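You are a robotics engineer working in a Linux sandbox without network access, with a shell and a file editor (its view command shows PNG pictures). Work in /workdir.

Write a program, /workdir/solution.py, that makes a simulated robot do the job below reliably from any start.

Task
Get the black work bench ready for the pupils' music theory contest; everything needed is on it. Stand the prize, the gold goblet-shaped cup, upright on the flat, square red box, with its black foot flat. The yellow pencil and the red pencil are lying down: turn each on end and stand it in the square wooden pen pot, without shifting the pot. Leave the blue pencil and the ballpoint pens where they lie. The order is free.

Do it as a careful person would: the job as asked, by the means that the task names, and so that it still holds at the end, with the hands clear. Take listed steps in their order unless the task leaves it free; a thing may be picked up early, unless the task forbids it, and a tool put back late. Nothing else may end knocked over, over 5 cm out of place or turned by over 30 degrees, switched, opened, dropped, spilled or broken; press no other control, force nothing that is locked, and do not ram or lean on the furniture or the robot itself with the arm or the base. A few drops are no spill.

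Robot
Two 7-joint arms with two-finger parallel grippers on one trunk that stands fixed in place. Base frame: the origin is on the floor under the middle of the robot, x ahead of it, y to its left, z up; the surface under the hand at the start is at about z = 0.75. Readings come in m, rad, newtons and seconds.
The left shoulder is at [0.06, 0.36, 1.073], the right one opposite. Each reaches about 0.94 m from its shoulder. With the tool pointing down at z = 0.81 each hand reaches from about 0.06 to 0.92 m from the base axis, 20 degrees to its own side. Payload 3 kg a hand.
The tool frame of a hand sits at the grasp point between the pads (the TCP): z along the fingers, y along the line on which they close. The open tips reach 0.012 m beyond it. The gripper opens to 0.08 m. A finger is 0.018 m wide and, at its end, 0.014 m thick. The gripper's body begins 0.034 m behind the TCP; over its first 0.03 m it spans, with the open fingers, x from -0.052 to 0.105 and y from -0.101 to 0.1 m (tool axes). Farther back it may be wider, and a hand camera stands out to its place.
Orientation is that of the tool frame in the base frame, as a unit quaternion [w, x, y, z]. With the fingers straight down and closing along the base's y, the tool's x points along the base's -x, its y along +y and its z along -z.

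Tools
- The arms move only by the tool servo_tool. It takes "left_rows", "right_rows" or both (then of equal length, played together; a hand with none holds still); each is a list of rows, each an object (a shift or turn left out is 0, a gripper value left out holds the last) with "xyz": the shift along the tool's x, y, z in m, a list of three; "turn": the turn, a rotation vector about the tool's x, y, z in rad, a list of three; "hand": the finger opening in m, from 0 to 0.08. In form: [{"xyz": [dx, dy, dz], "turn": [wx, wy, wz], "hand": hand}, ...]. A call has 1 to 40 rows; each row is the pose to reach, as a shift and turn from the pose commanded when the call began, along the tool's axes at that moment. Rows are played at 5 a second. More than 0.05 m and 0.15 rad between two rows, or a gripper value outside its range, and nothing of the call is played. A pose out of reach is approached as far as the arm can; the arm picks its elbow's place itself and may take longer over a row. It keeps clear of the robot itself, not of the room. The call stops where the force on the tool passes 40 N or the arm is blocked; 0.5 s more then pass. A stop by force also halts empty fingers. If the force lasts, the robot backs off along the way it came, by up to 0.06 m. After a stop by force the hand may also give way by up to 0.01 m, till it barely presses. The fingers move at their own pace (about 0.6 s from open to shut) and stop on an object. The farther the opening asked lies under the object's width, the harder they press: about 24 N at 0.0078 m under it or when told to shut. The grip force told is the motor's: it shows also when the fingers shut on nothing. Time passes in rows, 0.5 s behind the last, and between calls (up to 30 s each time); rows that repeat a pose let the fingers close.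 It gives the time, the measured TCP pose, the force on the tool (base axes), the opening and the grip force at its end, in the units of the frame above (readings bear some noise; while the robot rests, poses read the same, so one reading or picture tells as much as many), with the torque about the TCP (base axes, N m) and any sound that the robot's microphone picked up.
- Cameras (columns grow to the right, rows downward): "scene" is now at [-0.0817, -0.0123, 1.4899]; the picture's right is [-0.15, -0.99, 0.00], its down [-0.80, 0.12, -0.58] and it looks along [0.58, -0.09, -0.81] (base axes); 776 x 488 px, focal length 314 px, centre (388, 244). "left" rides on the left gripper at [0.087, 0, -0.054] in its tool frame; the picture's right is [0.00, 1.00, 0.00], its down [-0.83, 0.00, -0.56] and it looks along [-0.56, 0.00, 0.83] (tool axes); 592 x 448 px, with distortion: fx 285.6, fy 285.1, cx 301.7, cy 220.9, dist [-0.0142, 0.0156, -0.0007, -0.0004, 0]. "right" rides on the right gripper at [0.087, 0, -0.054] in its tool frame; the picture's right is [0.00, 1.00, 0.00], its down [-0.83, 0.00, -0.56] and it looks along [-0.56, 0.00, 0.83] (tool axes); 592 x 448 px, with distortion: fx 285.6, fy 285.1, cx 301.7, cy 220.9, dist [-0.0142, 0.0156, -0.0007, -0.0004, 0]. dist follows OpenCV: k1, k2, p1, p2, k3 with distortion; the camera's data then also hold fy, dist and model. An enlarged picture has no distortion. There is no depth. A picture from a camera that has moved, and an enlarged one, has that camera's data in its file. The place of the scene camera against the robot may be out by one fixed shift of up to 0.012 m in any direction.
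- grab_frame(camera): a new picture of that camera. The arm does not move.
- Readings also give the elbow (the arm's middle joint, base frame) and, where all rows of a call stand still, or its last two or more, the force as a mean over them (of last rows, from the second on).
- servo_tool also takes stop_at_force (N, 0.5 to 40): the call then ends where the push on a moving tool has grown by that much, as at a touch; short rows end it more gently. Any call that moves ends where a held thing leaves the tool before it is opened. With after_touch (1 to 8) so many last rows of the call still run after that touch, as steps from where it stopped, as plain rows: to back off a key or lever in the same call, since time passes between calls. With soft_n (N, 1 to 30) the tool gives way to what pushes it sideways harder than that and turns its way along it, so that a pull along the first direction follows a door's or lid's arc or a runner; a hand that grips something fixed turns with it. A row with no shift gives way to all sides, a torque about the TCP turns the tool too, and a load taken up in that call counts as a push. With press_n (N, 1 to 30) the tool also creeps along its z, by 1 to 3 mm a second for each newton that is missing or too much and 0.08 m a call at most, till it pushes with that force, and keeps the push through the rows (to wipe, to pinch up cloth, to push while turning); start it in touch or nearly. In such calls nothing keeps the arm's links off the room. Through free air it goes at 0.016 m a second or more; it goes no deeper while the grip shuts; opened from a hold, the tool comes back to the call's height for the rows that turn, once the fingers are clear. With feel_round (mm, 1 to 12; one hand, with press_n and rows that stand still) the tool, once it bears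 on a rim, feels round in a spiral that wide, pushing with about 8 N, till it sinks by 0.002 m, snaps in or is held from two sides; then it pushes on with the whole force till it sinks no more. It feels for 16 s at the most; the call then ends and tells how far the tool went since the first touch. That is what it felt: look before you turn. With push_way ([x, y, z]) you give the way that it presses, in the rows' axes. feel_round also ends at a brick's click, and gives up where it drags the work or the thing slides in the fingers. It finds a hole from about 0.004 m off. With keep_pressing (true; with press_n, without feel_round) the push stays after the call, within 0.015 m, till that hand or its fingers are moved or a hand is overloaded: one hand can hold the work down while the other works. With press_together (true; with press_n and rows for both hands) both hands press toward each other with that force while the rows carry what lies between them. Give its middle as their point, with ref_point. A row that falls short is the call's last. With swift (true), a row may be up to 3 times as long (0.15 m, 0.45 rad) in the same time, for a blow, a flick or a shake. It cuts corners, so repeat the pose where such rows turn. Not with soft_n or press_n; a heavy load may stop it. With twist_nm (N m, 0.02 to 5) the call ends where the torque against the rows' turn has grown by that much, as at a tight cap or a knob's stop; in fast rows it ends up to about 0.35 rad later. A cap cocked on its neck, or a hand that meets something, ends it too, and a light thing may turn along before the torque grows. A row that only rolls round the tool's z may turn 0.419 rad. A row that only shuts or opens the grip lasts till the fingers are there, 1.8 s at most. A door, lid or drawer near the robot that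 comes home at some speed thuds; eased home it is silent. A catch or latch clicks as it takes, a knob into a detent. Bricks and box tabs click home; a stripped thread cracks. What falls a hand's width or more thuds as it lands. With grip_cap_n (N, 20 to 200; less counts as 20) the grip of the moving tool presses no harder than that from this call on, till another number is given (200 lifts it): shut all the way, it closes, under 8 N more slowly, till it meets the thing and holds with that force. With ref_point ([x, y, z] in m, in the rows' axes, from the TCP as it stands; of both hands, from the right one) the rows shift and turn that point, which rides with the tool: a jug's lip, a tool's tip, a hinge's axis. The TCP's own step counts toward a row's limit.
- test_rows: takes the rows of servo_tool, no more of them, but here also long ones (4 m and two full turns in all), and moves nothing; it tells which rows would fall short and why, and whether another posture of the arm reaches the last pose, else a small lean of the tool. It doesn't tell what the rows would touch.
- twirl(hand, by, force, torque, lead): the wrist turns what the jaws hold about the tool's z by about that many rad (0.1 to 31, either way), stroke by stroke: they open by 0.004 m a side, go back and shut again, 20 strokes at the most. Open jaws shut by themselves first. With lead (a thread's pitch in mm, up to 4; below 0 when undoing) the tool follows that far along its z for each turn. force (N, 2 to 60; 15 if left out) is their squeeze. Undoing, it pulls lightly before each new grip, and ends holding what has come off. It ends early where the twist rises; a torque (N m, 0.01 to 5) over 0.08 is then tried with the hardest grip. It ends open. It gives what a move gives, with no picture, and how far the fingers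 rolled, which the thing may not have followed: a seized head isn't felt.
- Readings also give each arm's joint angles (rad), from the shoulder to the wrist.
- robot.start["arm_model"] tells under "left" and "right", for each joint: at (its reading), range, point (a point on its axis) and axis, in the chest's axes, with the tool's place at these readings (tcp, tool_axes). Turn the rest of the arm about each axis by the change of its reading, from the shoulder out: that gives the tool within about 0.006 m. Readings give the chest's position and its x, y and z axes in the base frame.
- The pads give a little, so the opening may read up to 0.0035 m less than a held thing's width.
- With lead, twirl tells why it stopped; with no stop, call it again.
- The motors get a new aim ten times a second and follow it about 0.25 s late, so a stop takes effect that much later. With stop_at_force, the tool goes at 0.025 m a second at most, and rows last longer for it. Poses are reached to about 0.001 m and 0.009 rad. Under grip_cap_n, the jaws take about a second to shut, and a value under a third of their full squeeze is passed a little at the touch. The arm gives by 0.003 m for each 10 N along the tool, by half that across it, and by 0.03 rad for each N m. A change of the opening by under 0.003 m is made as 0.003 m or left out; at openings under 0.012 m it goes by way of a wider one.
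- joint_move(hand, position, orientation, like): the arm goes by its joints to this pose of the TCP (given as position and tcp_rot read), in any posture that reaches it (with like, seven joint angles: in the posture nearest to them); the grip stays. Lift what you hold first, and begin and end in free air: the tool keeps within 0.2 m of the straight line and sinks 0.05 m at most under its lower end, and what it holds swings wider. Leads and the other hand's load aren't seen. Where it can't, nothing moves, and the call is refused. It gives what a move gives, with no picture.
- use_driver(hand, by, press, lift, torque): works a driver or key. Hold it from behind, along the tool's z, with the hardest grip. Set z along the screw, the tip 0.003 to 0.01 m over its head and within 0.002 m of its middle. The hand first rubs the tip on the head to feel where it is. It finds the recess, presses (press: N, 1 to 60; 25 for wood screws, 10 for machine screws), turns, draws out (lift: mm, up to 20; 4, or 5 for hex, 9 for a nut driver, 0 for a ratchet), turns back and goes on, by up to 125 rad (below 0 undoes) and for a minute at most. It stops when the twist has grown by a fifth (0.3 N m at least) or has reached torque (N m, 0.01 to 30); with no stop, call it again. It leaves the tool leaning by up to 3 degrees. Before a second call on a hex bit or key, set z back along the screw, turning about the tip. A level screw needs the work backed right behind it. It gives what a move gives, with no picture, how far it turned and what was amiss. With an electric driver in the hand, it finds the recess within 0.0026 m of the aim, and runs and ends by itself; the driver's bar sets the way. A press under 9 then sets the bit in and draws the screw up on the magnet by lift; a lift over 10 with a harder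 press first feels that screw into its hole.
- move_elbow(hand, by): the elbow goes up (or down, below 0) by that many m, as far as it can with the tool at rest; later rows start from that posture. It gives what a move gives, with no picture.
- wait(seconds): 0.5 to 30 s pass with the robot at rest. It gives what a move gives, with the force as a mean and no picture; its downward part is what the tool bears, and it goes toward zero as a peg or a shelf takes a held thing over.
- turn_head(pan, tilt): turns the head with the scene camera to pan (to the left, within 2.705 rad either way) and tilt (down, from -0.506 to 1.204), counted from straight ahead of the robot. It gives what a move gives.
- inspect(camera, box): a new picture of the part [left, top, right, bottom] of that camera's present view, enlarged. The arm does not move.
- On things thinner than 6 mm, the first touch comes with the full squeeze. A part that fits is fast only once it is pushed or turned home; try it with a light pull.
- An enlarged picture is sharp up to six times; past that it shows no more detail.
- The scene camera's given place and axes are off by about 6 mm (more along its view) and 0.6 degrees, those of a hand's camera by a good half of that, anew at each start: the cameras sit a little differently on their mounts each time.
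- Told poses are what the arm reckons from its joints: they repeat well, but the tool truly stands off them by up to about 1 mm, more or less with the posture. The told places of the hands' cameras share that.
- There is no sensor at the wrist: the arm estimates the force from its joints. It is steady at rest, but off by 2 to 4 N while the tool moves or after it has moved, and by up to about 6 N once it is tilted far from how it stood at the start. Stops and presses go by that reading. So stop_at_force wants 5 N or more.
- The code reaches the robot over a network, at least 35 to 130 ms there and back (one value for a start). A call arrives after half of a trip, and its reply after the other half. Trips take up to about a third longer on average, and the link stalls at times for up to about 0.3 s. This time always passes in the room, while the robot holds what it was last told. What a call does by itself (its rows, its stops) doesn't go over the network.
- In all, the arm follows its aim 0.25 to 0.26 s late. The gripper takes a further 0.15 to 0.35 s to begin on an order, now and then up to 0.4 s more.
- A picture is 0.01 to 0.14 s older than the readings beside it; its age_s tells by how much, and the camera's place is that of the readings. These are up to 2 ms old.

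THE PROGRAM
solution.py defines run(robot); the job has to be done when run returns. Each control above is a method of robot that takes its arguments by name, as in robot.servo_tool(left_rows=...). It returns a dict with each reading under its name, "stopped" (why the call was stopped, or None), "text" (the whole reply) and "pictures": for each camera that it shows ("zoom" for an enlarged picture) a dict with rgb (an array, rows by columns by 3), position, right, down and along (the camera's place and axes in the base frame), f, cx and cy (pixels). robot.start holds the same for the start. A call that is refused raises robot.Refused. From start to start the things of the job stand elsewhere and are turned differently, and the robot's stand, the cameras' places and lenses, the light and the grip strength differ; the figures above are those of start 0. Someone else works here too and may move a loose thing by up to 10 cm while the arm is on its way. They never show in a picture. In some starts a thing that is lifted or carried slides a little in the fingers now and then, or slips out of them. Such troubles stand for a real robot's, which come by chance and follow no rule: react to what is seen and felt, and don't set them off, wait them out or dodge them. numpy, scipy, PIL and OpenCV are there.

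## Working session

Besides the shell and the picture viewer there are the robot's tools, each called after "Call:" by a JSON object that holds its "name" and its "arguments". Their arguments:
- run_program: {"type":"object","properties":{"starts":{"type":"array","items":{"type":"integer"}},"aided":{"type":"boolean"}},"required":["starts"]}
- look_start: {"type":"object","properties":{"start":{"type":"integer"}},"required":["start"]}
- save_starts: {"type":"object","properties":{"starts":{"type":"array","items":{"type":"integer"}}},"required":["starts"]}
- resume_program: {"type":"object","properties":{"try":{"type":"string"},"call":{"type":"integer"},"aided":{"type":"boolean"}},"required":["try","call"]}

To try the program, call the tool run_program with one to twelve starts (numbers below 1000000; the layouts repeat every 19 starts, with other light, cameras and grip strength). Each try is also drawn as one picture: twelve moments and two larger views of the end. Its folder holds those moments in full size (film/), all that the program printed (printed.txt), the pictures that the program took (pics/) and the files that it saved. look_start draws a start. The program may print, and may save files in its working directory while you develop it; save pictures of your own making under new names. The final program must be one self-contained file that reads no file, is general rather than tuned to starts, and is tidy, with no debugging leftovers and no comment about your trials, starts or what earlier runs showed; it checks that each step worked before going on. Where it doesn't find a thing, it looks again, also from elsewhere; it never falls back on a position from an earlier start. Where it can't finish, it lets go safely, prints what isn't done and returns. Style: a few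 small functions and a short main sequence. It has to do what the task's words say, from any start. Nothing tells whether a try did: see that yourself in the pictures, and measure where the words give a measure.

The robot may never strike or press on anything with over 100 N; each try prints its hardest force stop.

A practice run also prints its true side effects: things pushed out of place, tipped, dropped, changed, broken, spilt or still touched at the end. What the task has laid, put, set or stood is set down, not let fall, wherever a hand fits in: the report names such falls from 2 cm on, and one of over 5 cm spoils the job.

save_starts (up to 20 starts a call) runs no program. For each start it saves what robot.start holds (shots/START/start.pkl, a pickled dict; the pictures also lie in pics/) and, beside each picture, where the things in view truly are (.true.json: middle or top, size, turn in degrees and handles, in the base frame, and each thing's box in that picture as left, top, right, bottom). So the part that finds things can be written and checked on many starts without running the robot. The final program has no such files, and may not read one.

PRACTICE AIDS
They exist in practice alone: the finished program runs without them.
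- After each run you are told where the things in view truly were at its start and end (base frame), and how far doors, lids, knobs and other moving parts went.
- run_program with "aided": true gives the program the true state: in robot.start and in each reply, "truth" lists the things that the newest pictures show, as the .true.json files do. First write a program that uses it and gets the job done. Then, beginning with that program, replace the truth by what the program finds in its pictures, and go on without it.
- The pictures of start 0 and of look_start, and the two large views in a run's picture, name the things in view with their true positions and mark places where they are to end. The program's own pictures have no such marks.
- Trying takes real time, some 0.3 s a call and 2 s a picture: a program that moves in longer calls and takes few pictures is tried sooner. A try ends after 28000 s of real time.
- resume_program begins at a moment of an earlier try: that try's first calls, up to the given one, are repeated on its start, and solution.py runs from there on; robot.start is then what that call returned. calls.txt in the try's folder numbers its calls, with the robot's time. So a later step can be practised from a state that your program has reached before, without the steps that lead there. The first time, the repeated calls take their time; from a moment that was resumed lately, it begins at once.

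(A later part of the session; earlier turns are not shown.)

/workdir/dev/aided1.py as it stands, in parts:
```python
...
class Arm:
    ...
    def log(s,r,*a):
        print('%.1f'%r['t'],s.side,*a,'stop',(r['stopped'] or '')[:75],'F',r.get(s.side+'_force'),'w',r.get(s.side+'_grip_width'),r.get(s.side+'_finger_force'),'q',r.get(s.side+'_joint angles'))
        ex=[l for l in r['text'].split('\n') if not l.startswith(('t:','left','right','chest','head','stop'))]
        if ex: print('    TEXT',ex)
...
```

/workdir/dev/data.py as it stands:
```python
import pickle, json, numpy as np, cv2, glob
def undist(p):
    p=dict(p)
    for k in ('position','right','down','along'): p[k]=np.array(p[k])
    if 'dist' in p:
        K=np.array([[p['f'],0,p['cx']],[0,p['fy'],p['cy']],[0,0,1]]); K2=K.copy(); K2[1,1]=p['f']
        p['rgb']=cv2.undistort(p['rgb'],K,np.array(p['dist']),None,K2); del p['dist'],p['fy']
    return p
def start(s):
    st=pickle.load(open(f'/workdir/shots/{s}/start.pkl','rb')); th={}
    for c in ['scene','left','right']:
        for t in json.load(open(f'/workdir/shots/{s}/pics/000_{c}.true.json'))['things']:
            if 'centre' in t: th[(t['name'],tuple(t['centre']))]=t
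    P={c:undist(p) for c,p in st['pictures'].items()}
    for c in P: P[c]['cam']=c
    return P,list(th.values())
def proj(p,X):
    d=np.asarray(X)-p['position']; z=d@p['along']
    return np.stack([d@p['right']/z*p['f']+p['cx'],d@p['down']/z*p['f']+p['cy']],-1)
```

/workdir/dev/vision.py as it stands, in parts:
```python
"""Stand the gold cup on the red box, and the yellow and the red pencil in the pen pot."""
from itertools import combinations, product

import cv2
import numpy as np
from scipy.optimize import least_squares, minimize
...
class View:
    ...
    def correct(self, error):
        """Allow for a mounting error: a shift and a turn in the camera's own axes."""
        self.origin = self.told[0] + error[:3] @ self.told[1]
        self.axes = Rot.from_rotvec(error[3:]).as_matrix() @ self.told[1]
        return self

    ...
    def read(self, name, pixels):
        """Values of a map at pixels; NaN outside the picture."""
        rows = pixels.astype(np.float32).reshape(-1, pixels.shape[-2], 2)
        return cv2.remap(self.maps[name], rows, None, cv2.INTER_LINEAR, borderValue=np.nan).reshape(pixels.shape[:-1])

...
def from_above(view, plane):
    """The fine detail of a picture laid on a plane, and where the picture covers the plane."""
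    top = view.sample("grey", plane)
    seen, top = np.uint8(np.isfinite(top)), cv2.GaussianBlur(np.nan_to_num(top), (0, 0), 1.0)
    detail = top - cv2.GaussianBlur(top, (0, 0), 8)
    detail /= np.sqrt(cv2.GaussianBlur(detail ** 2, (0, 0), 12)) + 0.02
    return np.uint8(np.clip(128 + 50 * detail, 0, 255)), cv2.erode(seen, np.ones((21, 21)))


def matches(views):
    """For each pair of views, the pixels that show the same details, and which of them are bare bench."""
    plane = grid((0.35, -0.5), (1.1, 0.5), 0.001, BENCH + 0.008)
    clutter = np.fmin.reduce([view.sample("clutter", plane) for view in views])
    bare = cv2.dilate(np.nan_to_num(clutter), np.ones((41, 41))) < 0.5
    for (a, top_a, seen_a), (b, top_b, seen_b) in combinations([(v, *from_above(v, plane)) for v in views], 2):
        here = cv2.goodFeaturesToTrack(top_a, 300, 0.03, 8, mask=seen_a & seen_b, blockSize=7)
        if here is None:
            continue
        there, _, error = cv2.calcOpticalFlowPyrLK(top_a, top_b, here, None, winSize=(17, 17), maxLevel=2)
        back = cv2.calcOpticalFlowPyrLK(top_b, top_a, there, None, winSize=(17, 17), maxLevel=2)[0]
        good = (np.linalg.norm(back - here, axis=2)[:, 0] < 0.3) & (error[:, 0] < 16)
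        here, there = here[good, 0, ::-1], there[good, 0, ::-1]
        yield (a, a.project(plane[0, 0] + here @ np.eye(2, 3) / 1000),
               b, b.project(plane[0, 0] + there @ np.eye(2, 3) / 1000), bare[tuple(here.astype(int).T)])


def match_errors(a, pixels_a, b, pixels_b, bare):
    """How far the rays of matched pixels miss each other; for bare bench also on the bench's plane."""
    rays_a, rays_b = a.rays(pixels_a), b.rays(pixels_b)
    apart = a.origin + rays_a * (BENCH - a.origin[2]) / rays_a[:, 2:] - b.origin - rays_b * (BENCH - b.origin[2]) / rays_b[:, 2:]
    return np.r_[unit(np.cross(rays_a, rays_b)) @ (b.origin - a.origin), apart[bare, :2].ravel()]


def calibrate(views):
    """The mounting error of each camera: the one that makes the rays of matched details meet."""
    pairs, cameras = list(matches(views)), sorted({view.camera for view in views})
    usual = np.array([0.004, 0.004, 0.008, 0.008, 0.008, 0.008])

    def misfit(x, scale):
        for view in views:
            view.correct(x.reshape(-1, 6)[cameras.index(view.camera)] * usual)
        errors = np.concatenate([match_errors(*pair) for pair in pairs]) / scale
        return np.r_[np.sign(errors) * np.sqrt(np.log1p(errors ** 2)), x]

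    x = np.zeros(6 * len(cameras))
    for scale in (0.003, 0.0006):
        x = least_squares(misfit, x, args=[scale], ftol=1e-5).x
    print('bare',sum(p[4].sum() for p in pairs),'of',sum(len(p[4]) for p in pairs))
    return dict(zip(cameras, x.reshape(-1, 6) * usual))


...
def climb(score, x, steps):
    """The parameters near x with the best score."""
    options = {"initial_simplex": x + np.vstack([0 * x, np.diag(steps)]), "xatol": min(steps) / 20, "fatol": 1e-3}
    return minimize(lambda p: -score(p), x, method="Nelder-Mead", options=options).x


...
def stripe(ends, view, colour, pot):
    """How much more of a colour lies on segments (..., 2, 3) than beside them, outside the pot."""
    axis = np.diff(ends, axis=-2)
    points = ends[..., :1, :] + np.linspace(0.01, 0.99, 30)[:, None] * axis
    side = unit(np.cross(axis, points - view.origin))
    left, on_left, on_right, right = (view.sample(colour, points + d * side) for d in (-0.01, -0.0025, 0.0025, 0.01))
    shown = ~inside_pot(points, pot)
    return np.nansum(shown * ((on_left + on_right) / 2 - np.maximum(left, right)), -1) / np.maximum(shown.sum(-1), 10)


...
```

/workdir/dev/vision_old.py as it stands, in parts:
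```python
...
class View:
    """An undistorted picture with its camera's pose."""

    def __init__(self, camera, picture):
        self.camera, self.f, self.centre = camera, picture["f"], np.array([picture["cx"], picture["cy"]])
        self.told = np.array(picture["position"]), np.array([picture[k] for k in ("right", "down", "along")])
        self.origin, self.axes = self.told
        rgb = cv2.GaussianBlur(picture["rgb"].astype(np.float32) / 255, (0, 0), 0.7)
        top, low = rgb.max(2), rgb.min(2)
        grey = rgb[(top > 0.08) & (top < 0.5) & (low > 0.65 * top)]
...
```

```bash
cd /workdir && cat > dev/prog.py <<'EOF'
"""Stand the gold cup on the red box, and the yellow and the red pencil in the pen pot.

A hand's pose is (x, y, z, yaw, tilt, roll), angles in degrees: at 0, 0, 0 the fingers point down and
close along y; a tilt above 0 swings the hand's camera down. A body's pose is (x, y, z, rotation vector).
"""
from functools import cached_property
from itertools import combinations, product

import cv2
import numpy as np
from scipy.optimize import least_squares, minimize
from scipy.spatial import cKDTree
from scipy.spatial.transform import Rotation as Rot

UP = np.array([0.0, 0.0, 1.0])
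BENCH, TRAVEL_Z = 0.75, 1.05
CUP_R, CUP_TOP, CUP_FOOT = 0.036, 0.04, -0.16  # heights from the middle of the bowl
BOX_H, BOX_HALF = 0.035, 0.045
POT_H, POT_HALF, POT_FLOOR = 0.09, 0.0425, 0.005
PAINT, CONE = 0.14, 0.02  # a pencil's painted length and its bare tip
OPEN, CUP_GRIP, PENCIL_OPENING, PENCIL_RELEASE = 0.08, 0.061, 0.024, 0.036
ATTEMPTS = 7

# hue range in degrees, saturation range, and the chroma from which a pixel counts in full
COLOURS = {"red": ((-14, 11), (0.3, 0.95), 0.2), "yellow": ((37, 72), (0.3, 0.95), 0.25),
           "gold": ((18, 54), (0.55, 1.2), 0.05), "wood": ((13, 34), (0.3, 0.8), 0.02)}

# poses of the left hand, mirrored for the right one; the last is out of the other hand's way
VIEWPOINTS = np.array([[0.52, 0.15, 1.13, 0, 5, 0], [0.68, 0.16, 1.1, -80, -30, 0],
                       [0.76, 0.14, 1.12, -165, -30, 0], [0.66, 0.36, 1.13, -90, 5, 0]])


class Retry(Exception):
    """A step did not work out."""


class Unseen(Retry):
    """A thing is not found in the pictures."""


def require(condition, problem, kind=Retry):
    if not condition:
        raise kind(problem)


# ---------------------------------------------------------------- geometry

def unit(v):
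    return v / (np.linalg.norm(v, axis=-1, keepdims=True) + 1e-12)


def distance(a, b):
    return np.linalg.norm(a - b, axis=-1)


def lean(axis):
    return np.degrees(np.arccos(np.clip(unit(axis)[2], -1, 1)))


def lattice(low, high, step):
    """Points that fill a cuboid."""
    return np.array(list(product(*(np.linspace(a, b, int((b - a) / step + 1.5)) for a, b in zip(low, high)))))


def block(half, low, high, step):
    return lattice((-half, -half, low), (half, half, high), step)


def rings(*radii_and_heights):
    turns = np.linspace(0, 2 * np.pi, 32, endpoint=False)
    return np.array([(r * np.cos(a), r * np.sin(a), z) for r, z in radii_and_heights for a in turns])


def placed(points, body):
    return Rot.from_rotvec(body[3:]).apply(points) + body[:3]


def attitude(pose):
    return Rot.from_euler("ZXY", [pose[3], pose[5], 180 - pose[4]], degrees=True)


def raised(pose, by):
    return pose + [0, 0, by, 0, 0, 0]


def hand_shape(opening):
    """Fingers, body, rear box, camera and wrist, as points in the tool's axes."""
    finger = lattice((-0.009, opening / 2, -0.034), (0.009, opening / 2 + 0.014, 0.012), 0.005)
    return np.vstack([finger, finger * [1, -1, 1], lattice((-0.022, -0.102, -0.1), (0.022, 0.102, -0.034), 0.011),
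                      lattice((-0.052, -0.02, -0.085), (-0.03, 0.02, -0.05), 0.01),
                      lattice((0.07, -0.016, -0.075), (0.105, 0.016, -0.042), 0.01), block(0.042, -0.2, -0.1, 0.014)])


def inside_pot(points, pot):
    local = (points - pot[:3]) @ Rot.from_rotvec(pot[3:]).as_matrix()
    return (np.abs(local[..., :2]).max(-1) < POT_HALF) & (local[..., 2] < POT_H)


# convex parts, each with the weight of its outline
CUP = [(rings((CUP_R, CUP_TOP), (0.0305, -0.038), (0.006, -0.06)), 0.7),
       (rings((0.0055, -0.06), (0.0055, -0.115)), 0.15), (rings((0.0055, -0.115), (0.02, -0.125)), 0.15)]
BOX = [(block(BOX_HALF, 0, BOX_H, 0.07), 1)]
POT = [(block(POT_HALF, 0, POT_H, 0.07), 1)]


# ---------------------------------------------------------------- pictures and their calibration

def band(x, low, high, soft):
    return np.clip(np.minimum(x - low, high - x) / soft + 0.5, 0, 1)


def colour_maps(picture):
    """How much each pixel of the white-balanced picture looks like each thing."""
    rgb = cv2.GaussianBlur(picture.astype(np.float32) / 255, (0, 0), 0.7)
    greys = rgb[(rgb.max(2) > 0.08) & (rgb.max(2) < 0.5) & (rgb.min(2) > 0.65 * rgb.max(2))]
    if len(greys) > 500:
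        rgb /= np.median(greys / greys.mean(1, keepdims=True), 0)
    hue, sat, val = cv2.split(cv2.cvtColor(rgb, cv2.COLOR_RGB2HSV))
    maps = {name: band((hue + 180) % 360 - 180, *hues, 5) * band(sat, *sats, 0.12) * np.minimum(sat * val / chroma, 1)
            for name, (hues, sats, chroma) in COLOURS.items()}
    return dict(maps, grey=rgb.mean(2), warm=(rgb[..., 0] - rgb[..., 2]) / (rgb[..., 0] + rgb[..., 2] + 0.15),
                clutter=np.maximum(sat * val / 0.15, (val - np.median(val)) / 0.35))


class View:
    """An undistorted picture with its camera's pose."""

    def __init__(self, camera, picture, error):
        self.camera, self.maps = camera, colour_maps(picture["rgb"])
        self.f, self.centre = picture["f"], np.array([picture["cx"], picture["cy"]]) - 0.5
        self.told = np.array(picture["position"]), np.array([picture[k] for k in ("right", "down", "along")])
        self.correct(error)

    def correct(self, error):
        """Allow for a mounting error: a shift and a turn in the camera's own axes."""
        self.origin = self.told[0] + error[:3] @ self.told[1]
        self.axes = Rot.from_rotvec(error[3:]).as_matrix() @ self.told[1]

    def project(self, points):
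        local = (points - self.origin) @ self.axes.T
        return local[..., :2] / np.maximum(local[..., 2:], 1e-3) * self.f + self.centre

    def rays(self, pixels):
        return unit((pixels - self.centre) / self.f @ self.axes[:2] + self.axes[2])

    def at_height(self, pixels, z):
        rays = self.rays(pixels)
        return self.origin + rays * ((z - self.origin[2]) / rays[:, 2])[..., None]

    def read(self, name, pixels):
        """Values of a map at pixels; NaN outside the picture."""
        rows = pixels.astype(np.float32).reshape(-1, pixels.shape[-2], 2)
        return cv2.remap(self.maps[name], rows, None, cv2.INTER_LINEAR, borderValue=np.nan).reshape(pixels.shape[:-1])

    def sample(self, name, points):
        return self.read(name, self.project(points))


def bench_grid(step, height):
    x, y = np.meshgrid(np.arange(0.25, 1.05, step), np.arange(-0.58, 0.5, step))
    return np.dstack([x, y, np.full_like(x, BENCH + height)])


def cluttered(views, plane):
    """Where no view shows bare bench."""
    return np.fmin.reduce([view.sample("clutter", plane) for view in views]) > 0.5


def from_above(view, plane):
    """The fine detail of a picture laid on a plane, and where the picture covers the plane."""
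    top = view.sample("grey", plane)
    covered, top = np.uint8(np.isfinite(top)), cv2.GaussianBlur(np.nan_to_num(top), (0, 0), 1.0)
    detail = top - cv2.GaussianBlur(top, (0, 0), 8)
    detail /= np.sqrt(cv2.GaussianBlur(detail ** 2, (0, 0), 12)) + 0.02
    return np.uint8(np.clip(128 + 50 * detail, 0, 255)), cv2.erode(covered, np.ones((21, 21)))


def matches(views):
    """For each pair of views, the pixels that show the same details, and which of them are bare bench."""
    plane = bench_grid(0.001, 0.008)
    bare = cv2.dilate(np.uint8(cluttered(views, plane)), np.ones((41, 41))) == 0
    for (a, top_a, cover_a), (b, top_b, cover_b) in combinations([(v, *from_above(v, plane)) for v in views], 2):
        here = cv2.goodFeaturesToTrack(top_a, 300, 0.03, 8, mask=cover_a & cover_b, blockSize=7)
        if here is None:
            continue
        there, _, error = cv2.calcOpticalFlowPyrLK(top_a, top_b, here, None, winSize=(17, 17), maxLevel=2)
        back = cv2.calcOpticalFlowPyrLK(top_b, top_a, there, None, winSize=(17, 17), maxLevel=2)[0]
        good = (distance(back, here)[:, 0] < 0.3) & (error[:, 0] < 16)
        points = [plane[0, 0] + 0.001 * cells[good, 0] @ np.eye(2, 3) for cells in (here, there)]
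        yield a, a.project(points[0]), b, b.project(points[1]), bare.T[tuple(here[good, 0].astype(int).T)]


def match_errors(a, pixels_a, b, pixels_b, bare):
    """How far the rays of matched pixels miss each other; for bare bench also on the bench's plane."""
    gaps = unit(np.cross(a.rays(pixels_a), b.rays(pixels_b))) @ (b.origin - a.origin)
    return np.r_[gaps, (a.at_height(pixels_a, BENCH) - b.at_height(pixels_b, BENCH))[bare, :2].ravel()]


def calibrate(views):
    """The mounting error of each camera: the one that makes the rays of matched details meet."""
    pairs, cameras = list(matches(views)), sorted({view.camera for view in views})
    usual = np.array([0.004, 0.004, 0.008, 0.008, 0.008, 0.008])

    def misfit(x, scale):
        for view in views:
            view.correct(x.reshape(-1, 6)[cameras.index(view.camera)] * usual)
        errors = np.concatenate([match_errors(*pair) for pair in pairs]) / scale
        return np.r_[np.sign(errors) * np.sqrt(np.log1p(errors ** 2)), x]

    x = np.zeros(6 * len(cameras))
    for scale in (0.003, 0.0006):
        x = least_squares(misfit, x, args=[scale], ftol=1e-5).x
    return dict(zip(cameras, x.reshape(-1, 6) * usual))


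# ---------------------------------------------------------------- finding things

def climb(score, x, steps):
    """The parameters near x with the best score; those whose step is 0 stay as they are."""
    moves = np.diag(steps)[np.nonzero(steps)]
    options = {"initial_simplex": np.eye(len(moves) + 1, len(moves), -1), "xatol": 0.05, "fatol": 2e-3}
    return x + minimize(lambda k: -score(x + k @ moves), 0 * moves[:, 0], method="Nelder-Mead", options=options).x @ moves


def contrast(corners, view, colour, reach):
    """How much more of a colour lies within reach inside a convex outline than outside it."""
    hull = cv2.convexHull(view.project(corners).astype(np.float32))[:, 0].astype(float)
    hull = np.vstack([hull, hull[:1]])
    length = np.r_[0, np.cumsum(distance(hull[1:], hull[:-1]))]
    edge = np.column_stack([np.interp(np.linspace(0, length[-1], 121), length, hull[:, k]) for k in (0, 1)])
    along = np.diff(edge, axis=0)
    out = unit(along[:, ::-1] * [1, -1]) * max(1.5, reach * view.f / distance(corners[0], view.origin))
    values = view.read(colour, edge[:-1] + along / 2 + np.linspace(-1, 1, 6)[:, None, None] * out)
    return np.nansum(values[:3].mean(0) - values[3:].mean(0)) / 120


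def outline_fit(parts, body, view, colour, reach):
    return sum(weight * contrast(placed(corners, body), view, colour, reach) for corners, weight in parts)


def refine(parts, body, steps, views, passes):
    """Fit a body's outline to the views, the near ones above all, in passes of (colour, reach)."""
    weights = [0.4 / distance(view.origin, body[:3]) for view in views]
    for colour, reach in passes:
        body = climb(lambda b: np.dot(weights, [outline_fit(parts, b, view, colour, reach) for view in views]),
                     body, np.array(steps) * reach)
    return body


def search(parts, colour, views, postures, steps):
    """The pose of a body that fits best, from a search over the bench in each (height, rotation)."""
    corners, guesses = parts[0][0], []
    inside = np.random.default_rng(0).dirichlet(np.full(len(corners), 2 / len(corners)), 30) @ corners
    for height, rotation in postures:
        spots = bench_grid(0.012, height).reshape(-1, 3)
        points = spots[:, None] + Rot.from_rotvec(rotation).apply(inside)
        cover = np.nansum([view.sample(colour, points) for view in views], (0, 2))
        for _ in range(3):
            spot = spots[cover.argmax()]
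            cover[distance(spots, spot) < 0.06] = -1
            guesses.append(np.r_[spot, rotation])

    def fit(body):
        return sum(outline_fit(parts[:1], body, view, colour, 0.02) for view in views)

    guesses = [refine(parts[:1], body, steps, views, [(colour, 0.015)]) for body in sorted(guesses, key=fit)[-5:]]
    return refine(parts, max(guesses, key=fit), steps, views, [(colour, 0.008), ("warm", 0.004), ("warm", 0.002)])


def stripe(ends, view, colour, pot):
    """How much more of a colour lies on segments (..., 2, 3) than beside them, outside the pot."""
    axis = np.diff(ends, axis=-2)
    points = ends[..., :1, :] + np.linspace(0.01, 0.99, 30)[:, None] * axis
    side = unit(np.cross(axis, points - view.origin))
    left, on_left, on_right, right = (view.sample(colour, points + d * side) for d in (-0.01, -0.0025, 0.0025, 0.01))
    shown = ~inside_pot(points, pot)
    return np.nansum(shown * ((on_left + on_right) / 2 - np.maximum(left, right)), -1) / np.maximum(shown.sum(-1), 10)


def slender_patches(view, colour):
    """The pixels at both ends of the longest slender patches of a colour."""
    patches = []
    for outline in cv2.findContours(np.uint8(view.maps[colour] > 0.4), cv2.RETR_EXTERNAL, cv2.CHAIN_APPROX_NONE)[0]:
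        middle = outline[:, 0].mean(0)
        axes = np.linalg.svd(outline[:, 0] - middle, full_matrices=False)[2]
        spread = (outline[:, 0] - middle) @ axes.T
        if np.ptp(spread[:, 0]) > max(12, 2.5 * np.ptp(spread[:, -1])):
            patches.append(middle + np.outer([spread[:, 0].min(), spread[:, 0].max()], axes[0]))
    return sorted(patches, key=lambda ends: -distance(*ends))[:5]


def find_pencil(colour, views, pot):
    """Both ends of a pencil's paint, the upper one first, whether it lies, stands or is held."""
    def fit(ends):
        return sum(stripe(ends, view, colour, pot) for view in views) - 0.2 * ends[..., 2].mean(-1)

    def whole(ends):
        return ends.mean(0) + np.outer([-PAINT / 2, PAINT / 2], unit(ends[1] - ends[0]))

    heights, guesses = lattice([BENCH] * 2, [TRAVEL_Z] * 2, 0.005), []
    for view, patch in ((view, patch) for view in views for patch in slender_patches(view, colour)):
        pieces = view.at_height(patch, heights)
        pieces = pieces[distance(pieces[:, 0], pieces[:, 1]) < PAINT + CONE]
        if len(pieces):
            ends = whole(pieces[fit(pieces).argmax()])
            slid = ends + np.linspace(-0.5, 0.5, 71)[:, None, None] * (ends[1] - ends[0])
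            guesses.append(slid[(fit(slid) - 9 * (slid[..., 2].min(1) < BENCH - 0.005)).argmax()])
    require(guesses, f"the {colour} pencil is not in view", Unseen)
    ends = whole(climb(lambda x: fit(whole(x.reshape(2, 3))), max(guesses, key=fit).ravel(), [0.003] * 6).reshape(2, 3))
    return ends[np.argsort(-ends[:, 2])]


class Sight:
    """What a set of views shows. Each thing is looked for when it is first asked for."""

    def __init__(self, views):
        self.views = views

    def confirmed(self, name, thing, fits):
        require(sorted(fits)[-2] > 0.15 and max(fits) > 0.35, f"the {name} is not in view", Unseen)
        return thing

    def body(self, name, parts, colour, postures, steps):
        body = search(parts, colour, self.views, postures, steps)
        return self.confirmed(name, body, [outline_fit(parts, body, view, colour, 0.008) for view in self.views])

    def pencil(self, colour):
        ends = find_pencil(colour, self.views, self.pot)
        return self.confirmed(f"{colour} pencil", ends, [stripe(ends, view, colour, self.pot) for view in self.views])

    @cached_property
    def pot(self):
        return self.body("pen pot", POT, "wood", [(0, 0 * UP), (0, 0.8 * UP)], [1, 1, 0, 0, 0, 20])

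    @cached_property
    def box(self):
        return self.body("red box", BOX, "red", [(0, 0 * UP), (0, 0.8 * UP)], [1, 1, 0, 0, 0, 20])

    @cached_property
    def cup(self):
        upright = [(height - CUP_FOOT, 0 * UP) for height in (0, BOX_H, 0.06, 0.11)]
        fallen = [(height, angle * np.array([np.cos(way), np.sin(way), 0]))
                  for height, angle in ((0.035, 1.55), (0.125, 0.85)) for way in np.arange(8) * np.pi / 4]
        return self.body("cup", CUP, "gold", upright + fallen, [1, 1, 1, 15, 15, 0])

    @cached_property
    def yellow(self):
        return self.pencil("yellow")

    @cached_property
    def red(self):
        return self.pencil("red")

    def solid(self, name):
        """Points that fill a thing; none if it isn't seen."""
        shapes = {"pot": (POT_HALF, 0, POT_H), "box": (BOX_HALF, 0, BOX_H), "cup": (CUP_R, CUP_FOOT, CUP_TOP)}
        try:
            thing = getattr(self, name)
        except Unseen:
            return np.empty((0, 3))
        if name in shapes:
            return placed(block(*shapes[name], 0.005), thing)
        return thing[0] + np.outer(np.linspace(-CONE, PAINT + CONE, 60), unit(thing[1] - thing[0]))

    def obstacles(self, but):
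        """All but one thing, as a tree of points; whatever else lies about counts as 3 cm high."""
        plane = bench_grid(0.004, 0.004)
        clutter = plane[cluttered(self.views, plane)]
        clutter = clutter[cKDTree(self.solid(but)).query(clutter)[0] > 0.012]
        things = [self.solid(name) for name in ("pot", "box", "cup", "yellow", "red") if name != but]
        return cKDTree(np.vstack(things + [clutter + UP * z for z in (0, 0.008, 0.016, 0.024)]))


def clearance(shape, poses, obstacles):
    """The least distance of a shape, carried by the hand through poses, from the obstacles."""
    points = np.vstack([attitude(pose).apply(shape) + pose[:3] for pose in poses])
    return obstacles.query(points, distance_upper_bound=0.03)[0].min()


# ---------------------------------------------------------------- the robot

class Arm:
    """One arm. Its moves raise Retry where they end otherwise than asked."""

    def __init__(self, robot, side):
        self.robot, self.side, self.reading = robot, side, robot.start
        self.sign = 1 if side == "left" else -1
        self.picked_at = None

    def read(self, name):
        return np.array(self.reading[f"{self.side}_{name}"])

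    def pose_of(self, position, rotation):
        """A pose, with its yaw within the range of this wrist."""
        yaw, roll, pitch = rotation.as_euler("ZXY", degrees=True)
        return np.r_[position, (yaw + 180 + 60 * self.sign) % 360 - 180 - 60 * self.sign, -pitch % 360 - 180, roll]

    @property
    def pose(self):
        return self.pose_of(self.read("position"), Rot.from_quat(np.roll(self.read("tcp_rot"), -1)))

    def rows(self, poses):
        here, back = self.pose[:3], attitude(self.pose).inv()
        return {f"{self.side}_rows": [{"xyz": back.apply(pose[:3] - here).tolist(),
                                       "turn": (back * attitude(pose)).as_rotvec().tolist()} for pose in poses]}

    def reaches(self, goal):
        above = raised(goal, max(0, TRAVEL_Z - goal[2]))
        poses = np.vstack([np.linspace(self.pose, above, 10), np.linspace(above, goal, 5)])
        return "fall short" not in self.robot.test_rows(**self.rows(poses))["text"]

    def move(self, goal, pace=1.0, **options):
        """A straight move that starts and ends gently."""
        way = goal - self.pose
        count = int(max(np.linalg.norm(way[:3]) / 0.03, np.linalg.norm(way[3:]) / 4.3) / pace) + 2
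        if count > 40:
            self.move(goal - way / 2, pace, **options)
            return self.move(goal, pace, **options)
        poses = self.pose + np.outer(1 - np.cos(np.arange(1, count + 1) * np.pi / count), way / 2)
        self.reading = self.robot.servo_tool(**self.rows(poses), **options)
        require(not self.reading["stopped"], self.reading["stopped"])
        require(distance(self.pose[:3], goal[:3]) < 0.006, f"the {self.side} hand fell short")

    def descend(self, goal):
        self.move(goal, pace=0.3, stop_at_force=9)

    def touch_down(self, depth):
        """Creep down by up to depth, and tell whether something was touched."""
        poses = [raised(self.pose, -down) for down in np.linspace(0, depth, min(int(depth * 1000), 40) + 1)[1:]]
        self.reading = self.robot.servo_tool(**self.rows(poses), stop_at_force=6)
        stopped = self.reading["stopped"]
        require(not stopped or "force on the tool" in stopped, stopped)
        return bool(stopped)

    def travel(self, goal):
        """Up, across above everything, and down."""
        for pose in (self.pose, goal):
            self.move(raised(pose, max(0, TRAVEL_Z - pose[2])))
        if goal[2] < TRAVEL_Z:
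            self.move(goal)

    def fingers(self, opening):
        self.reading = self.robot.servo_tool(**{f"{self.side}_rows": [{"hand": opening}] * 3})
        self.picked_at = None

    def grasp(self, opening, widths):
        self.fingers(opening)
        self.picked_at, self.widths = self.pose, widths
        require(self.holding, f"the {self.side} hand got no good hold")

    @property
    def holding(self):
        return self.picked_at is not None and self.widths[0] < self.read("grip_width") < self.widths[1]

    def carry(self, goal, load, obstacles):
        """Take the load (points in the base frame) across to goal, at a height that clears the obstacles."""
        start = self.pose
        shape = np.vstack([hand_shape(self.read("grip_width")), attitude(start).inv().apply(load - start[:3])])
        path = np.linspace(start, goal, int(distance(start[:3], goal[:3]) / 0.01) + 6)
        for z in np.arange(path[:, 2].max(), 1.12, 0.01):
            path[:, 2] = z
            if clearance(shape, path, obstacles) > 0.012:
                break
        for pose in (path[0], path[-1], goal):
            if distance(pose, self.pose) > 0.002:
                self.move(pose, pace=0.7)
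        require(self.holding, f"the {self.side} hand lost its hold")

    def bringing(self, ends, place, way, swing=0):
        """The pose that brings a held thing's lower end to a place and points its upper end a given way."""
        turn = Rot.from_rotvec(UP * swing, degrees=True)
        turn = Rot.align_vectors([way], [turn.apply(unit(ends[0] - ends[1]))])[0] * turn
        return self.pose_of(place + turn.apply(self.pose[:3] - ends[1]), turn * attitude(self.pose))

    def let_go(self):
        """Put back whatever is held, by touch, and leave the hand empty and high up."""
        if self.holding:
            self.travel(raised(self.picked_at, 0.06))
            self.touch_down(0.035) or self.touch_down(0.035)
        if self.picked_at is not None:
            self.fingers(min(OPEN, self.widths[1] + 0.015))
        self.move(raised(self.pose, max(0, TRAVEL_Z - self.pose[2])))


class Rig:
    """Both arms and the three cameras."""

    def __init__(self, robot):
        self.robot, self.left, self.right = robot, Arm(robot, "left"), Arm(robot, "right")
        self.errors = dict.fromkeys(("scene", "left", "right"), np.zeros(6))
        robot.turn_head(pan=0.0, tilt=0.8)

    def view(self, camera):
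        first = self.robot.start["pictures"][camera]
        box = [0, 0, *first["rgb"].shape[1::-1]]
        if camera == "scene":
            box = [int(first["cx" if k % 2 == 0 else "cy"] + first["f"] * t) for k, t in enumerate((-0.6, -0.42, 0.6, 0.33))]
        return View(camera, self.robot.inspect(camera=camera, box=box)["pictures"]["zoom"], self.errors[camera])

    def look(self):
        return Sight([self.view(camera) for camera in self.errors])

    def to_viewpoint(self, arm, number=-1):
        arm.travel(VIEWPOINTS[number] * [1, arm.sign, 1, arm.sign, 1, 1])

    def survey(self):
        """Look from many sides, and calibrate the cameras on these pictures."""
        views = []
        self.to_viewpoint(self.right)
        for arm in (self.left, self.right):
            arm.fingers(OPEN)
            for number in range(len(VIEWPOINTS)):
                self.to_viewpoint(arm, number)
                views.append(self.view(arm.side))
        views.append(self.view("scene"))
        self.errors.update(calibrate(views))
        return self.look_also(views)

    def look_also(self, views):
        return Sight(views)

    def overview(self):
        for arm in (self.left, self.right):
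            self.to_viewpoint(arm)
        return self.look()

    def line_up(self, arm, name, plan, height):
        """Bring the held thing to a height above the pose that plan finds, till a new look agrees."""
        for _ in range(5):
            seen = self.look()
            goal = plan(seen)
            agreed = distance(raised(goal, height)[:3], arm.pose[:3]) < 0.008
            arm.carry(raised(goal, height), seen.solid(name), seen.obstacles(but=name))
            if agreed:
                return goal
        raise Retry("the looks do not agree")


# ---------------------------------------------------------------- the cup

def cup_ends(cup):
    return placed(np.outer([CUP_TOP, CUP_FOOT], UP), cup)


def cup_stands(seen):
    rim, foot = cup_ends(seen.cup)
    return lean(rim - foot) < 7 and distance(foot, seen.box[:3] + BOX_H * UP) < 0.016


def cup_grasp(seen):
    rim, foot = cup_ends(seen.cup)
    require(lean(rim - foot) < 10, "the cup is not upright")
    level = BENCH + BOX_H * (foot[2] > BENCH + BOX_H / 2)
    cup = refine(CUP[:1], np.r_[seen.cup[:2], level - CUP_FOOT, 0, 0, 0], [1, 1, 0, 0, 0, 0], seen.views, [("warm", 0.002)])
    return raised(cup, CUP_TOP - 0.024)


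def take_cup(rig, seen):
    arm, grasp = rig.right, cup_grasp(seen)
    arm.fingers(OPEN)
    arm.travel(raised(grasp, 0.06))
    closer = cup_grasp(rig.look())
    require(distance(closer, grasp) < 0.02, "the cup has been moved")
    arm.move(raised(closer, 0.045))
    arm.descend(closer)
    require(distance(cup_grasp(rig.look()), closer) < 0.008, "the cup has been moved")
    arm.grasp(CUP_GRIP, (CUP_GRIP + 0.003, 0.076))
    arm.move(raised(arm.pose, 0.055), pace=0.4)


def place_cup(rig, seen):
    def on_box(seen):
        require(distance(seen.cup[:3], arm.pose[:3]) < 0.045, "the cup is not in the hand")
        return arm.bringing(cup_ends(seen.cup), seen.box[:3] + BOX_H * UP, UP)

    arm = rig.right
    take_cup(rig, seen)
    goal = rig.line_up(arm, "cup", on_box, 0.02)
    touched = arm.touch_down(0.03)
    require(touched and abs(arm.pose[2] - goal[2]) < 0.009, "the cup did not come down on the box")
    arm.fingers(OPEN)
    arm.move(raised(arm.pose, 0.05), pace=0.3)


# ---------------------------------------------------------------- the pencils

def pencil_stands(seen, colour):
    top, foot = getattr(seen, colour)
    return inside_pot(foot, seen.pot) and foot[2] < BENCH + 0.045 and lean(top - foot) < 30


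def nearest_first(ends, point):
    return ends[np.argsort(distance(ends, point))]


def pencil_grasp(arm, ends, inset, tilt):
    """The pose that takes a pencil at inset from its first end, with the camera over its long part."""
    way = unit(ends[1] - ends[0])
    rotation = attitude([0, 0, 0, np.degrees(np.arctan2(-way[1], -way[0])), tilt, 0])
    pose = arm.pose_of(ends[0] + inset * way - rotation.apply(0.005 * UP), rotation)
    return raised(pose, max(0, BENCH - pose[2] - rotation.apply(hand_shape(0))[:, 2].min()))


def choose_grasp(arm, seen, colour):
    """(ends, inset, tilt) of the most natural grasp that is in reach and has room."""
    pencil, obstacles, options = getattr(seen, colour), seen.obstacles(but=colour), []
    for ends, inset, tilt in product((pencil, pencil[::-1]), (0.018, 0.006, 0.033), (-12, -20, -30, -40, 10, 35)):
        pose, slope = pencil_grasp(arm, ends, inset, tilt), lean(ends[0] - ends[1])
        if 30 < slope + tilt < 83 and slope < 100 and -215 < pose[3] < 80:
            room = clearance(hand_shape(PENCIL_OPENING), [raised(pose, z) for z in (0, 0.02, 0.05, 0.08)], obstacles)
            cost = abs(slope + tilt - 78) + 500 * abs(inset - 0.018) + 100 * ends[0, 0] - 8000 * min(room, 0.006)
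            options += [(cost, pose, (ends, inset, tilt))] * int(room > 0.002)
    for _, pose, grasp in sorted(options, key=lambda option: option[0]):
        if arm.reaches(pose):
            return grasp
    raise Retry(f"no grasp on the {colour} pencil has room and is in reach")


def take_pencil(rig, seen, colour):
    arm = rig.left
    ends, inset, tilt = choose_grasp(arm, seen, colour)
    grasp = pencil_grasp(arm, ends, inset, tilt)
    arm.fingers(PENCIL_OPENING)
    arm.travel(raised(grasp, 0.1))
    arm.descend(raised(grasp, 0.012))
    seen = rig.look()
    closer = pencil_grasp(arm, nearest_first(getattr(seen, colour), ends[0]), inset, tilt)
    require(distance(closer[:3], grasp[:3]) < 0.012 and abs(closer[3] - grasp[3]) < 12, f"the {colour} pencil has been moved")
    arm.move(raised(closer, 0.01))
    if arm.touch_down(0.015):
        arm.move(raised(arm.pose, 0.001))
    arm.grasp(0.0, (0.003, 0.011))
    return seen, lean(ends[0] - ends[1]) + tilt


def corner_of_pot(arm, seen, colour):
    """The pose that stands the held pencil in a free corner of the pot, leaning into it a little."""
    ends, obstacles, options = getattr(seen, colour), seen.obstacles(but=colour), []
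    require(distance(ends[0], arm.pose[:3]) < 0.06, f"the {colour} pencil is not in the hand")
    for side, corner in product(range(4), (-1, 1)):
        yaw = (np.degrees(seen.pot[5]) + 90 * side) % 360 - 270
        out = Rot.from_rotvec(UP * yaw, degrees=True).apply([-1, corner, 0])
        pose = arm.bringing(ends, seen.pot[:3] + 0.022 * out + POT_FLOOR * UP, UP + 0.05 * out, yaw - arm.pose[3])
        if -140 < yaw < 10 and pose[4] < 92:
            room = clearance(hand_shape(PENCIL_RELEASE), [raised(pose, z) for z in (0, 0.03, 0.06)], obstacles)
            options += [(abs(yaw + 90) / 9 + corner - 4000 * min(room, 0.012), pose)] * int(room > 0.004)
    for _, pose in sorted(options, key=lambda option: option[0]):
        if arm.reaches(pose):
            return pose
    raise Retry(f"the hand has no room to stand the {colour} pencil in the pot")


def stand_pencil(rig, seen, colour):
    arm = rig.left
    rig.right.travel(np.r_[seen.pot[:2] + [0.08, -0.24], 1.14, 90, 0, 0])
    seen, upright = take_pencil(rig, seen, colour)
    load, obstacles, beside = seen.solid(colour), seen.obstacles(but=colour), seen.pot[:2] + [0.09, 0.18]
    arm.carry(np.r_[beside, arm.pose[2] + 0.05, arm.pose[3:]], load, obstacles)
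    arm.move(np.r_[beside, 0.95, -90, upright, 0], pace=0.8)
    goal = rig.line_up(arm, colour, lambda seen: corner_of_pot(arm, seen, colour), POT_H + CONE + 0.012)
    arm.descend(raised(goal, CONE + 0.008))
    touched = arm.touch_down(CONE + 0.02)
    require(touched and arm.holding, f"the {colour} pencil did not reach the pot's floor")
    arm.fingers(PENCIL_RELEASE)
    arm.move(arm.pose + np.r_[attitude(arm.pose).apply(-0.06 * UP), 0, 0, 0], pace=0.4)


# ---------------------------------------------------------------- the job

JOBS = {"the cup on the box": (cup_stands, place_cup, ()),
        "the yellow pencil in the pot": (pencil_stands, stand_pencil, ("yellow",)),
        "the red pencil in the pot": (pencil_stands, stand_pencil, ("red",))}


def is_done(job, seen):
    check, _, arguments = JOBS[job]
    try:
        return check(seen, *arguments)
    except Unseen:
        return False


def run(robot):
    rig = Rig(robot)
    seen, attempts = rig.survey(), dict.fromkeys(JOBS, 0)
    while True:
        left = [job for job in JOBS if not is_done(job, seen)]
        job = next((job for job in left if attempts[job] < ATTEMPTS), None)
        if job is None:
            break
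        attempts[job] += 1
        try:
            JOBS[job][1](rig, seen, *JOBS[job][2])
            seen = rig.overview()
        except Retry as problem:
            print(f"{job}: {problem}")
            rig.left.let_go()
            rig.right.let_go()
            seen = rig.survey() if isinstance(problem, Unseen) else rig.overview()
    print("Not done: " + "; ".join(left) if left else "Done.")
EOF
cat > dev/wrap.py <<'EOF'


# ======================= development wrapper =======================
import pickle as _pk, time as _time, traceback as _tb
_log = open('log.txt', 'w')
_T = {}; _pics = []; _now = [0.0]
np.set_printoptions(precision=4, suppress=True, linewidth=220)
def _L(*a):
    _log.write(' '.join(map(str, a)) + '\n'); _log.flush()
_print = print
def print(*a):
    _print('%.0fs' % _now[0], *[str(x)[:130] for x in a]); _L('PRINT', *a)
class _Proxy:
    def __init__(s, robot): s._r = robot; s.start = robot.start; s.Refused = robot.Refused; s.n = 0
    def __getattr__(s, name):
        def call(**kw):
            r = getattr(s._r, name)(**kw); s.n += 1; _now[0] = r.get('t', _now[0])
            th = r.get('truth') or []
            th = [t for t in th if 'centre' in t and t['name'] in ('pencil', 'cup trophy', 'medal box', 'pen pot')]
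            if name == 'inspect':
                p = dict(r['pictures']['zoom']); p.update(cam=kw['camera'], truth=th, n=s.n)
                p['png'] = cv2.imencode('.png', p.pop('rgb'))[1]; _pics.append(p)
            elif name == 'test_rows':
                if 'fall short' in r['text']: _L(s.n, 'test', r['text'][:150])
            else:
                for side in ('left', 'right'):
                    if side + '_rows' in kw or kw.get('hand') == side:
                        a = Arm(s, side); a.reading = r; p = a.pose
                        _L(s.n, '%.1f' % r['t'], side[0], len(kw.get(side + '_rows', [])), p[:3], np.round(p[3:], 1), 'F', r[side + '_force'], 'w', r[side + '_grip_width'],
                           r[side + '_finger_force'], 'q', np.round(r[side + '_joint angles'], 1), kw.get('stop_at_force', ''), (r['stopped'] or '')[:110],
                           [l for l in r['text'].split('\n') if 'heard' in l or 'short' in l] or '')
            return r
        return call
_View0 = View.__init__
def _vinit(s, camera, picture, error):
    _View0(s, camera, picture, error); s.idx = len(_pics) - 1
View.__init__ = _vinit
_conf = Sight.confirmed
def _confirmed(s, name, thing, fits):
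    key = {'pen pot': 'pen pot', 'red box': 'medal box', 'cup': 'cup trophy'}.get(name, 'pencil')
    th = [t for v in s.views[-3:] for t in _pics[v.idx]['truth'] if t['name'] == key]
    if key == 'pencil': c = thing.mean(0); ex = 'lean %.1f top %s' % (lean(thing[0] - thing[1]), thing[0])
    elif key == 'cup trophy': c = placed(np.array([0, 0, -0.06]), thing); ex = 'lean %.1f' % np.degrees(np.linalg.norm(thing[3:]))
    else: c = thing[:3] + [0, 0, 0.045 if key == 'pen pot' else 0.017]; ex = 'yaw %.1f' % np.degrees(thing[5])
    e = ''
    if th:
        t = min(th, key=lambda t: np.linalg.norm(c - t['centre']))
        e = 'ERR %s true yaw %d tilt %d' % (np.round((c - t['centre']) * 1000, 1), t['yaw'], t['tilt'])
    _L('     see', [v.idx for v in s.views][-1], name, c, ex, '/'.join('%d' % (100 * f) for f in fits), e)
    return _conf(s, name, thing, fits)
Sight.confirmed = _confirmed
_cal = calibrate; _errs = []
def calibrate(views):
    e = _cal(views); _errs.append((len(_pics), e)); _L('CAL', {c: np.round(x * 1000, 1) for c, x in e.items()}); return e
_run = run
def run(robot):
    t0 = _time.process_time(); px = _Proxy(robot)
    try:
        _run(px)
    except Exception:
        _L(_tb.format_exc()); raise
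    finally:
        _pk.dump((_pics, _errs), open('p.pkl', 'wb')); _L('cpu', _time.process_time() - t0, 'calls', px.n, 'pics', len(_pics))
EOF
cat > dev/t1.py <<'EOF'
import sys,time; sys.path.insert(0,'/workdir/dev')
from data import *; from prog import *
np.set_printoptions(precision=4,suppress=True,linewidth=200)
Z=pickle.load(open('runs/006_start12/z.pkl','rb'))
V=[View(p['cam'],p,np.zeros(6)) for p in Z if p['tag']=='cal']
t=time.time(); print(calibrate(V),time.time()-t)
for vs in (V,[V[0],V[4],V[8]]):
  S=Sight(vs)
  for n in ('pot','box','cup','yellow','red'):
    t=time.time(); print(n,getattr(S,n).ravel(),'%.1f'%(time.time()-t))
  print(cup_grasp(S))
  t=time.time(); ob=S.obstacles('red'); print(ob.n,time.time()-t)
class R: 
    start={'left_position':[0.66,0.36,1.13],'left_tcp_rot':list(np.roll(attitude([0,0,0,-90,5,0]).as_quat(),1))}
    def test_rows(s,**k): return {'text':''}
a=Arm(R(),'left'); print(a.pose)
for c in ('yellow','red'):
    t=time.time(); g=choose_grasp(a,S,c); print(g,pencil_grasp(a,*g),time.time()-t, clearance(hand_shape(PENCIL_OPENING),[pencil_grasp(a,*g)],S.obstacles(c)))
EOF
python3 dev/t1.py
```

```text
{'left': array([ 0.0006, -0.0014, -0.0033, -0.0043, -0.0035, -0.0035]), 'right': array([-0.    ,  0.0041, -0.0082, -0.0027,  0.0059, -0.0035]), 'scene': array([ 0.008 ,  0.0008, -0.0163,  0.0095, -0.0107, -0.009 ])} 2.71219801902771
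pot [0.6396 0.0293 0.75   0.     0.     0.0091] 0.6
box [ 0.6384 -0.3175  0.75    0.      0.     -0.7299] 0.6
cup [ 0.5181 -0.1125  0.9116 -0.0074  0.0059  0.    ] 2.5
yellow [0.8904 0.1445 0.7534 0.7511 0.1584 0.7526] 2.3
red [0.7518 0.1193 0.7537 0.8917 0.1144 0.753 ] 1.6
[ 0.5175 -0.1122  0.926   0.      0.      0.    ]
44781 0.03719973564147949
pot [0.64   0.0282 0.75   0.     0.     0.0101] 0.2
box [ 0.6373 -0.3169  0.75    0.      0.     -0.7143] 0.2
cup [ 0.5172 -0.1141  0.9103  0.012   0.005   0.    ] 0.8
yellow [0.8908 0.1447 0.7538 0.7515 0.1592 0.7517] 0.3
red [0.7521 0.1199 0.7543 0.892  0.1144 0.7523] 0.2
[ 0.5169 -0.1142  0.926   0.      0.      0.    ]
52189 0.02197408676147461
[  0.66   0.36   1.13 -90.     5.     0.  ]
(array([[0.7515, 0.1592, 0.7517],
       [0.8908, 0.1447, 0.7538]]), 0.018, -12) [   0.7684    0.1574    0.7636 -185.9432  -12.        0.    ] 0.14127755165100098 0.006486616563684416
(array([[0.7521, 0.1199, 0.7543],
       [0.892 , 0.1144, 0.7523]]), 0.006, -12) [   0.7571    0.1197    0.7636 -182.2443  -12.        0.    ] 0.16024994850158691 0.00618047458807331
```

```bash
cd /workdir && python3 - <<'EOF'
s=open('dev/prog.py').read()
s=s.replace("for view in views) - 0.2 * ends[..., 2].mean(-1)","for view in views)")
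s=s.replace("guesses.append(slid[(fit(slid) - 9 * (slid[..., 2].min(1) < BENCH - 0.005)).argmax()])","lowest = slid[..., 2].min(1)\n            guesses.append(slid[(fit(slid) - lowest - 9 * (lowest < BENCH - 0.005)).argmax()])")
s=s.replace("""        return self.look_also(views)

    def look_also(self, views):
""","")
open('dev/prog.py','w').write(s)
EOF
cat dev/prog.py dev/wrap.py > solution.py; python3 -c "import ast;ast.parse(open('solution.py').read())"
```

```text
(no output)
```

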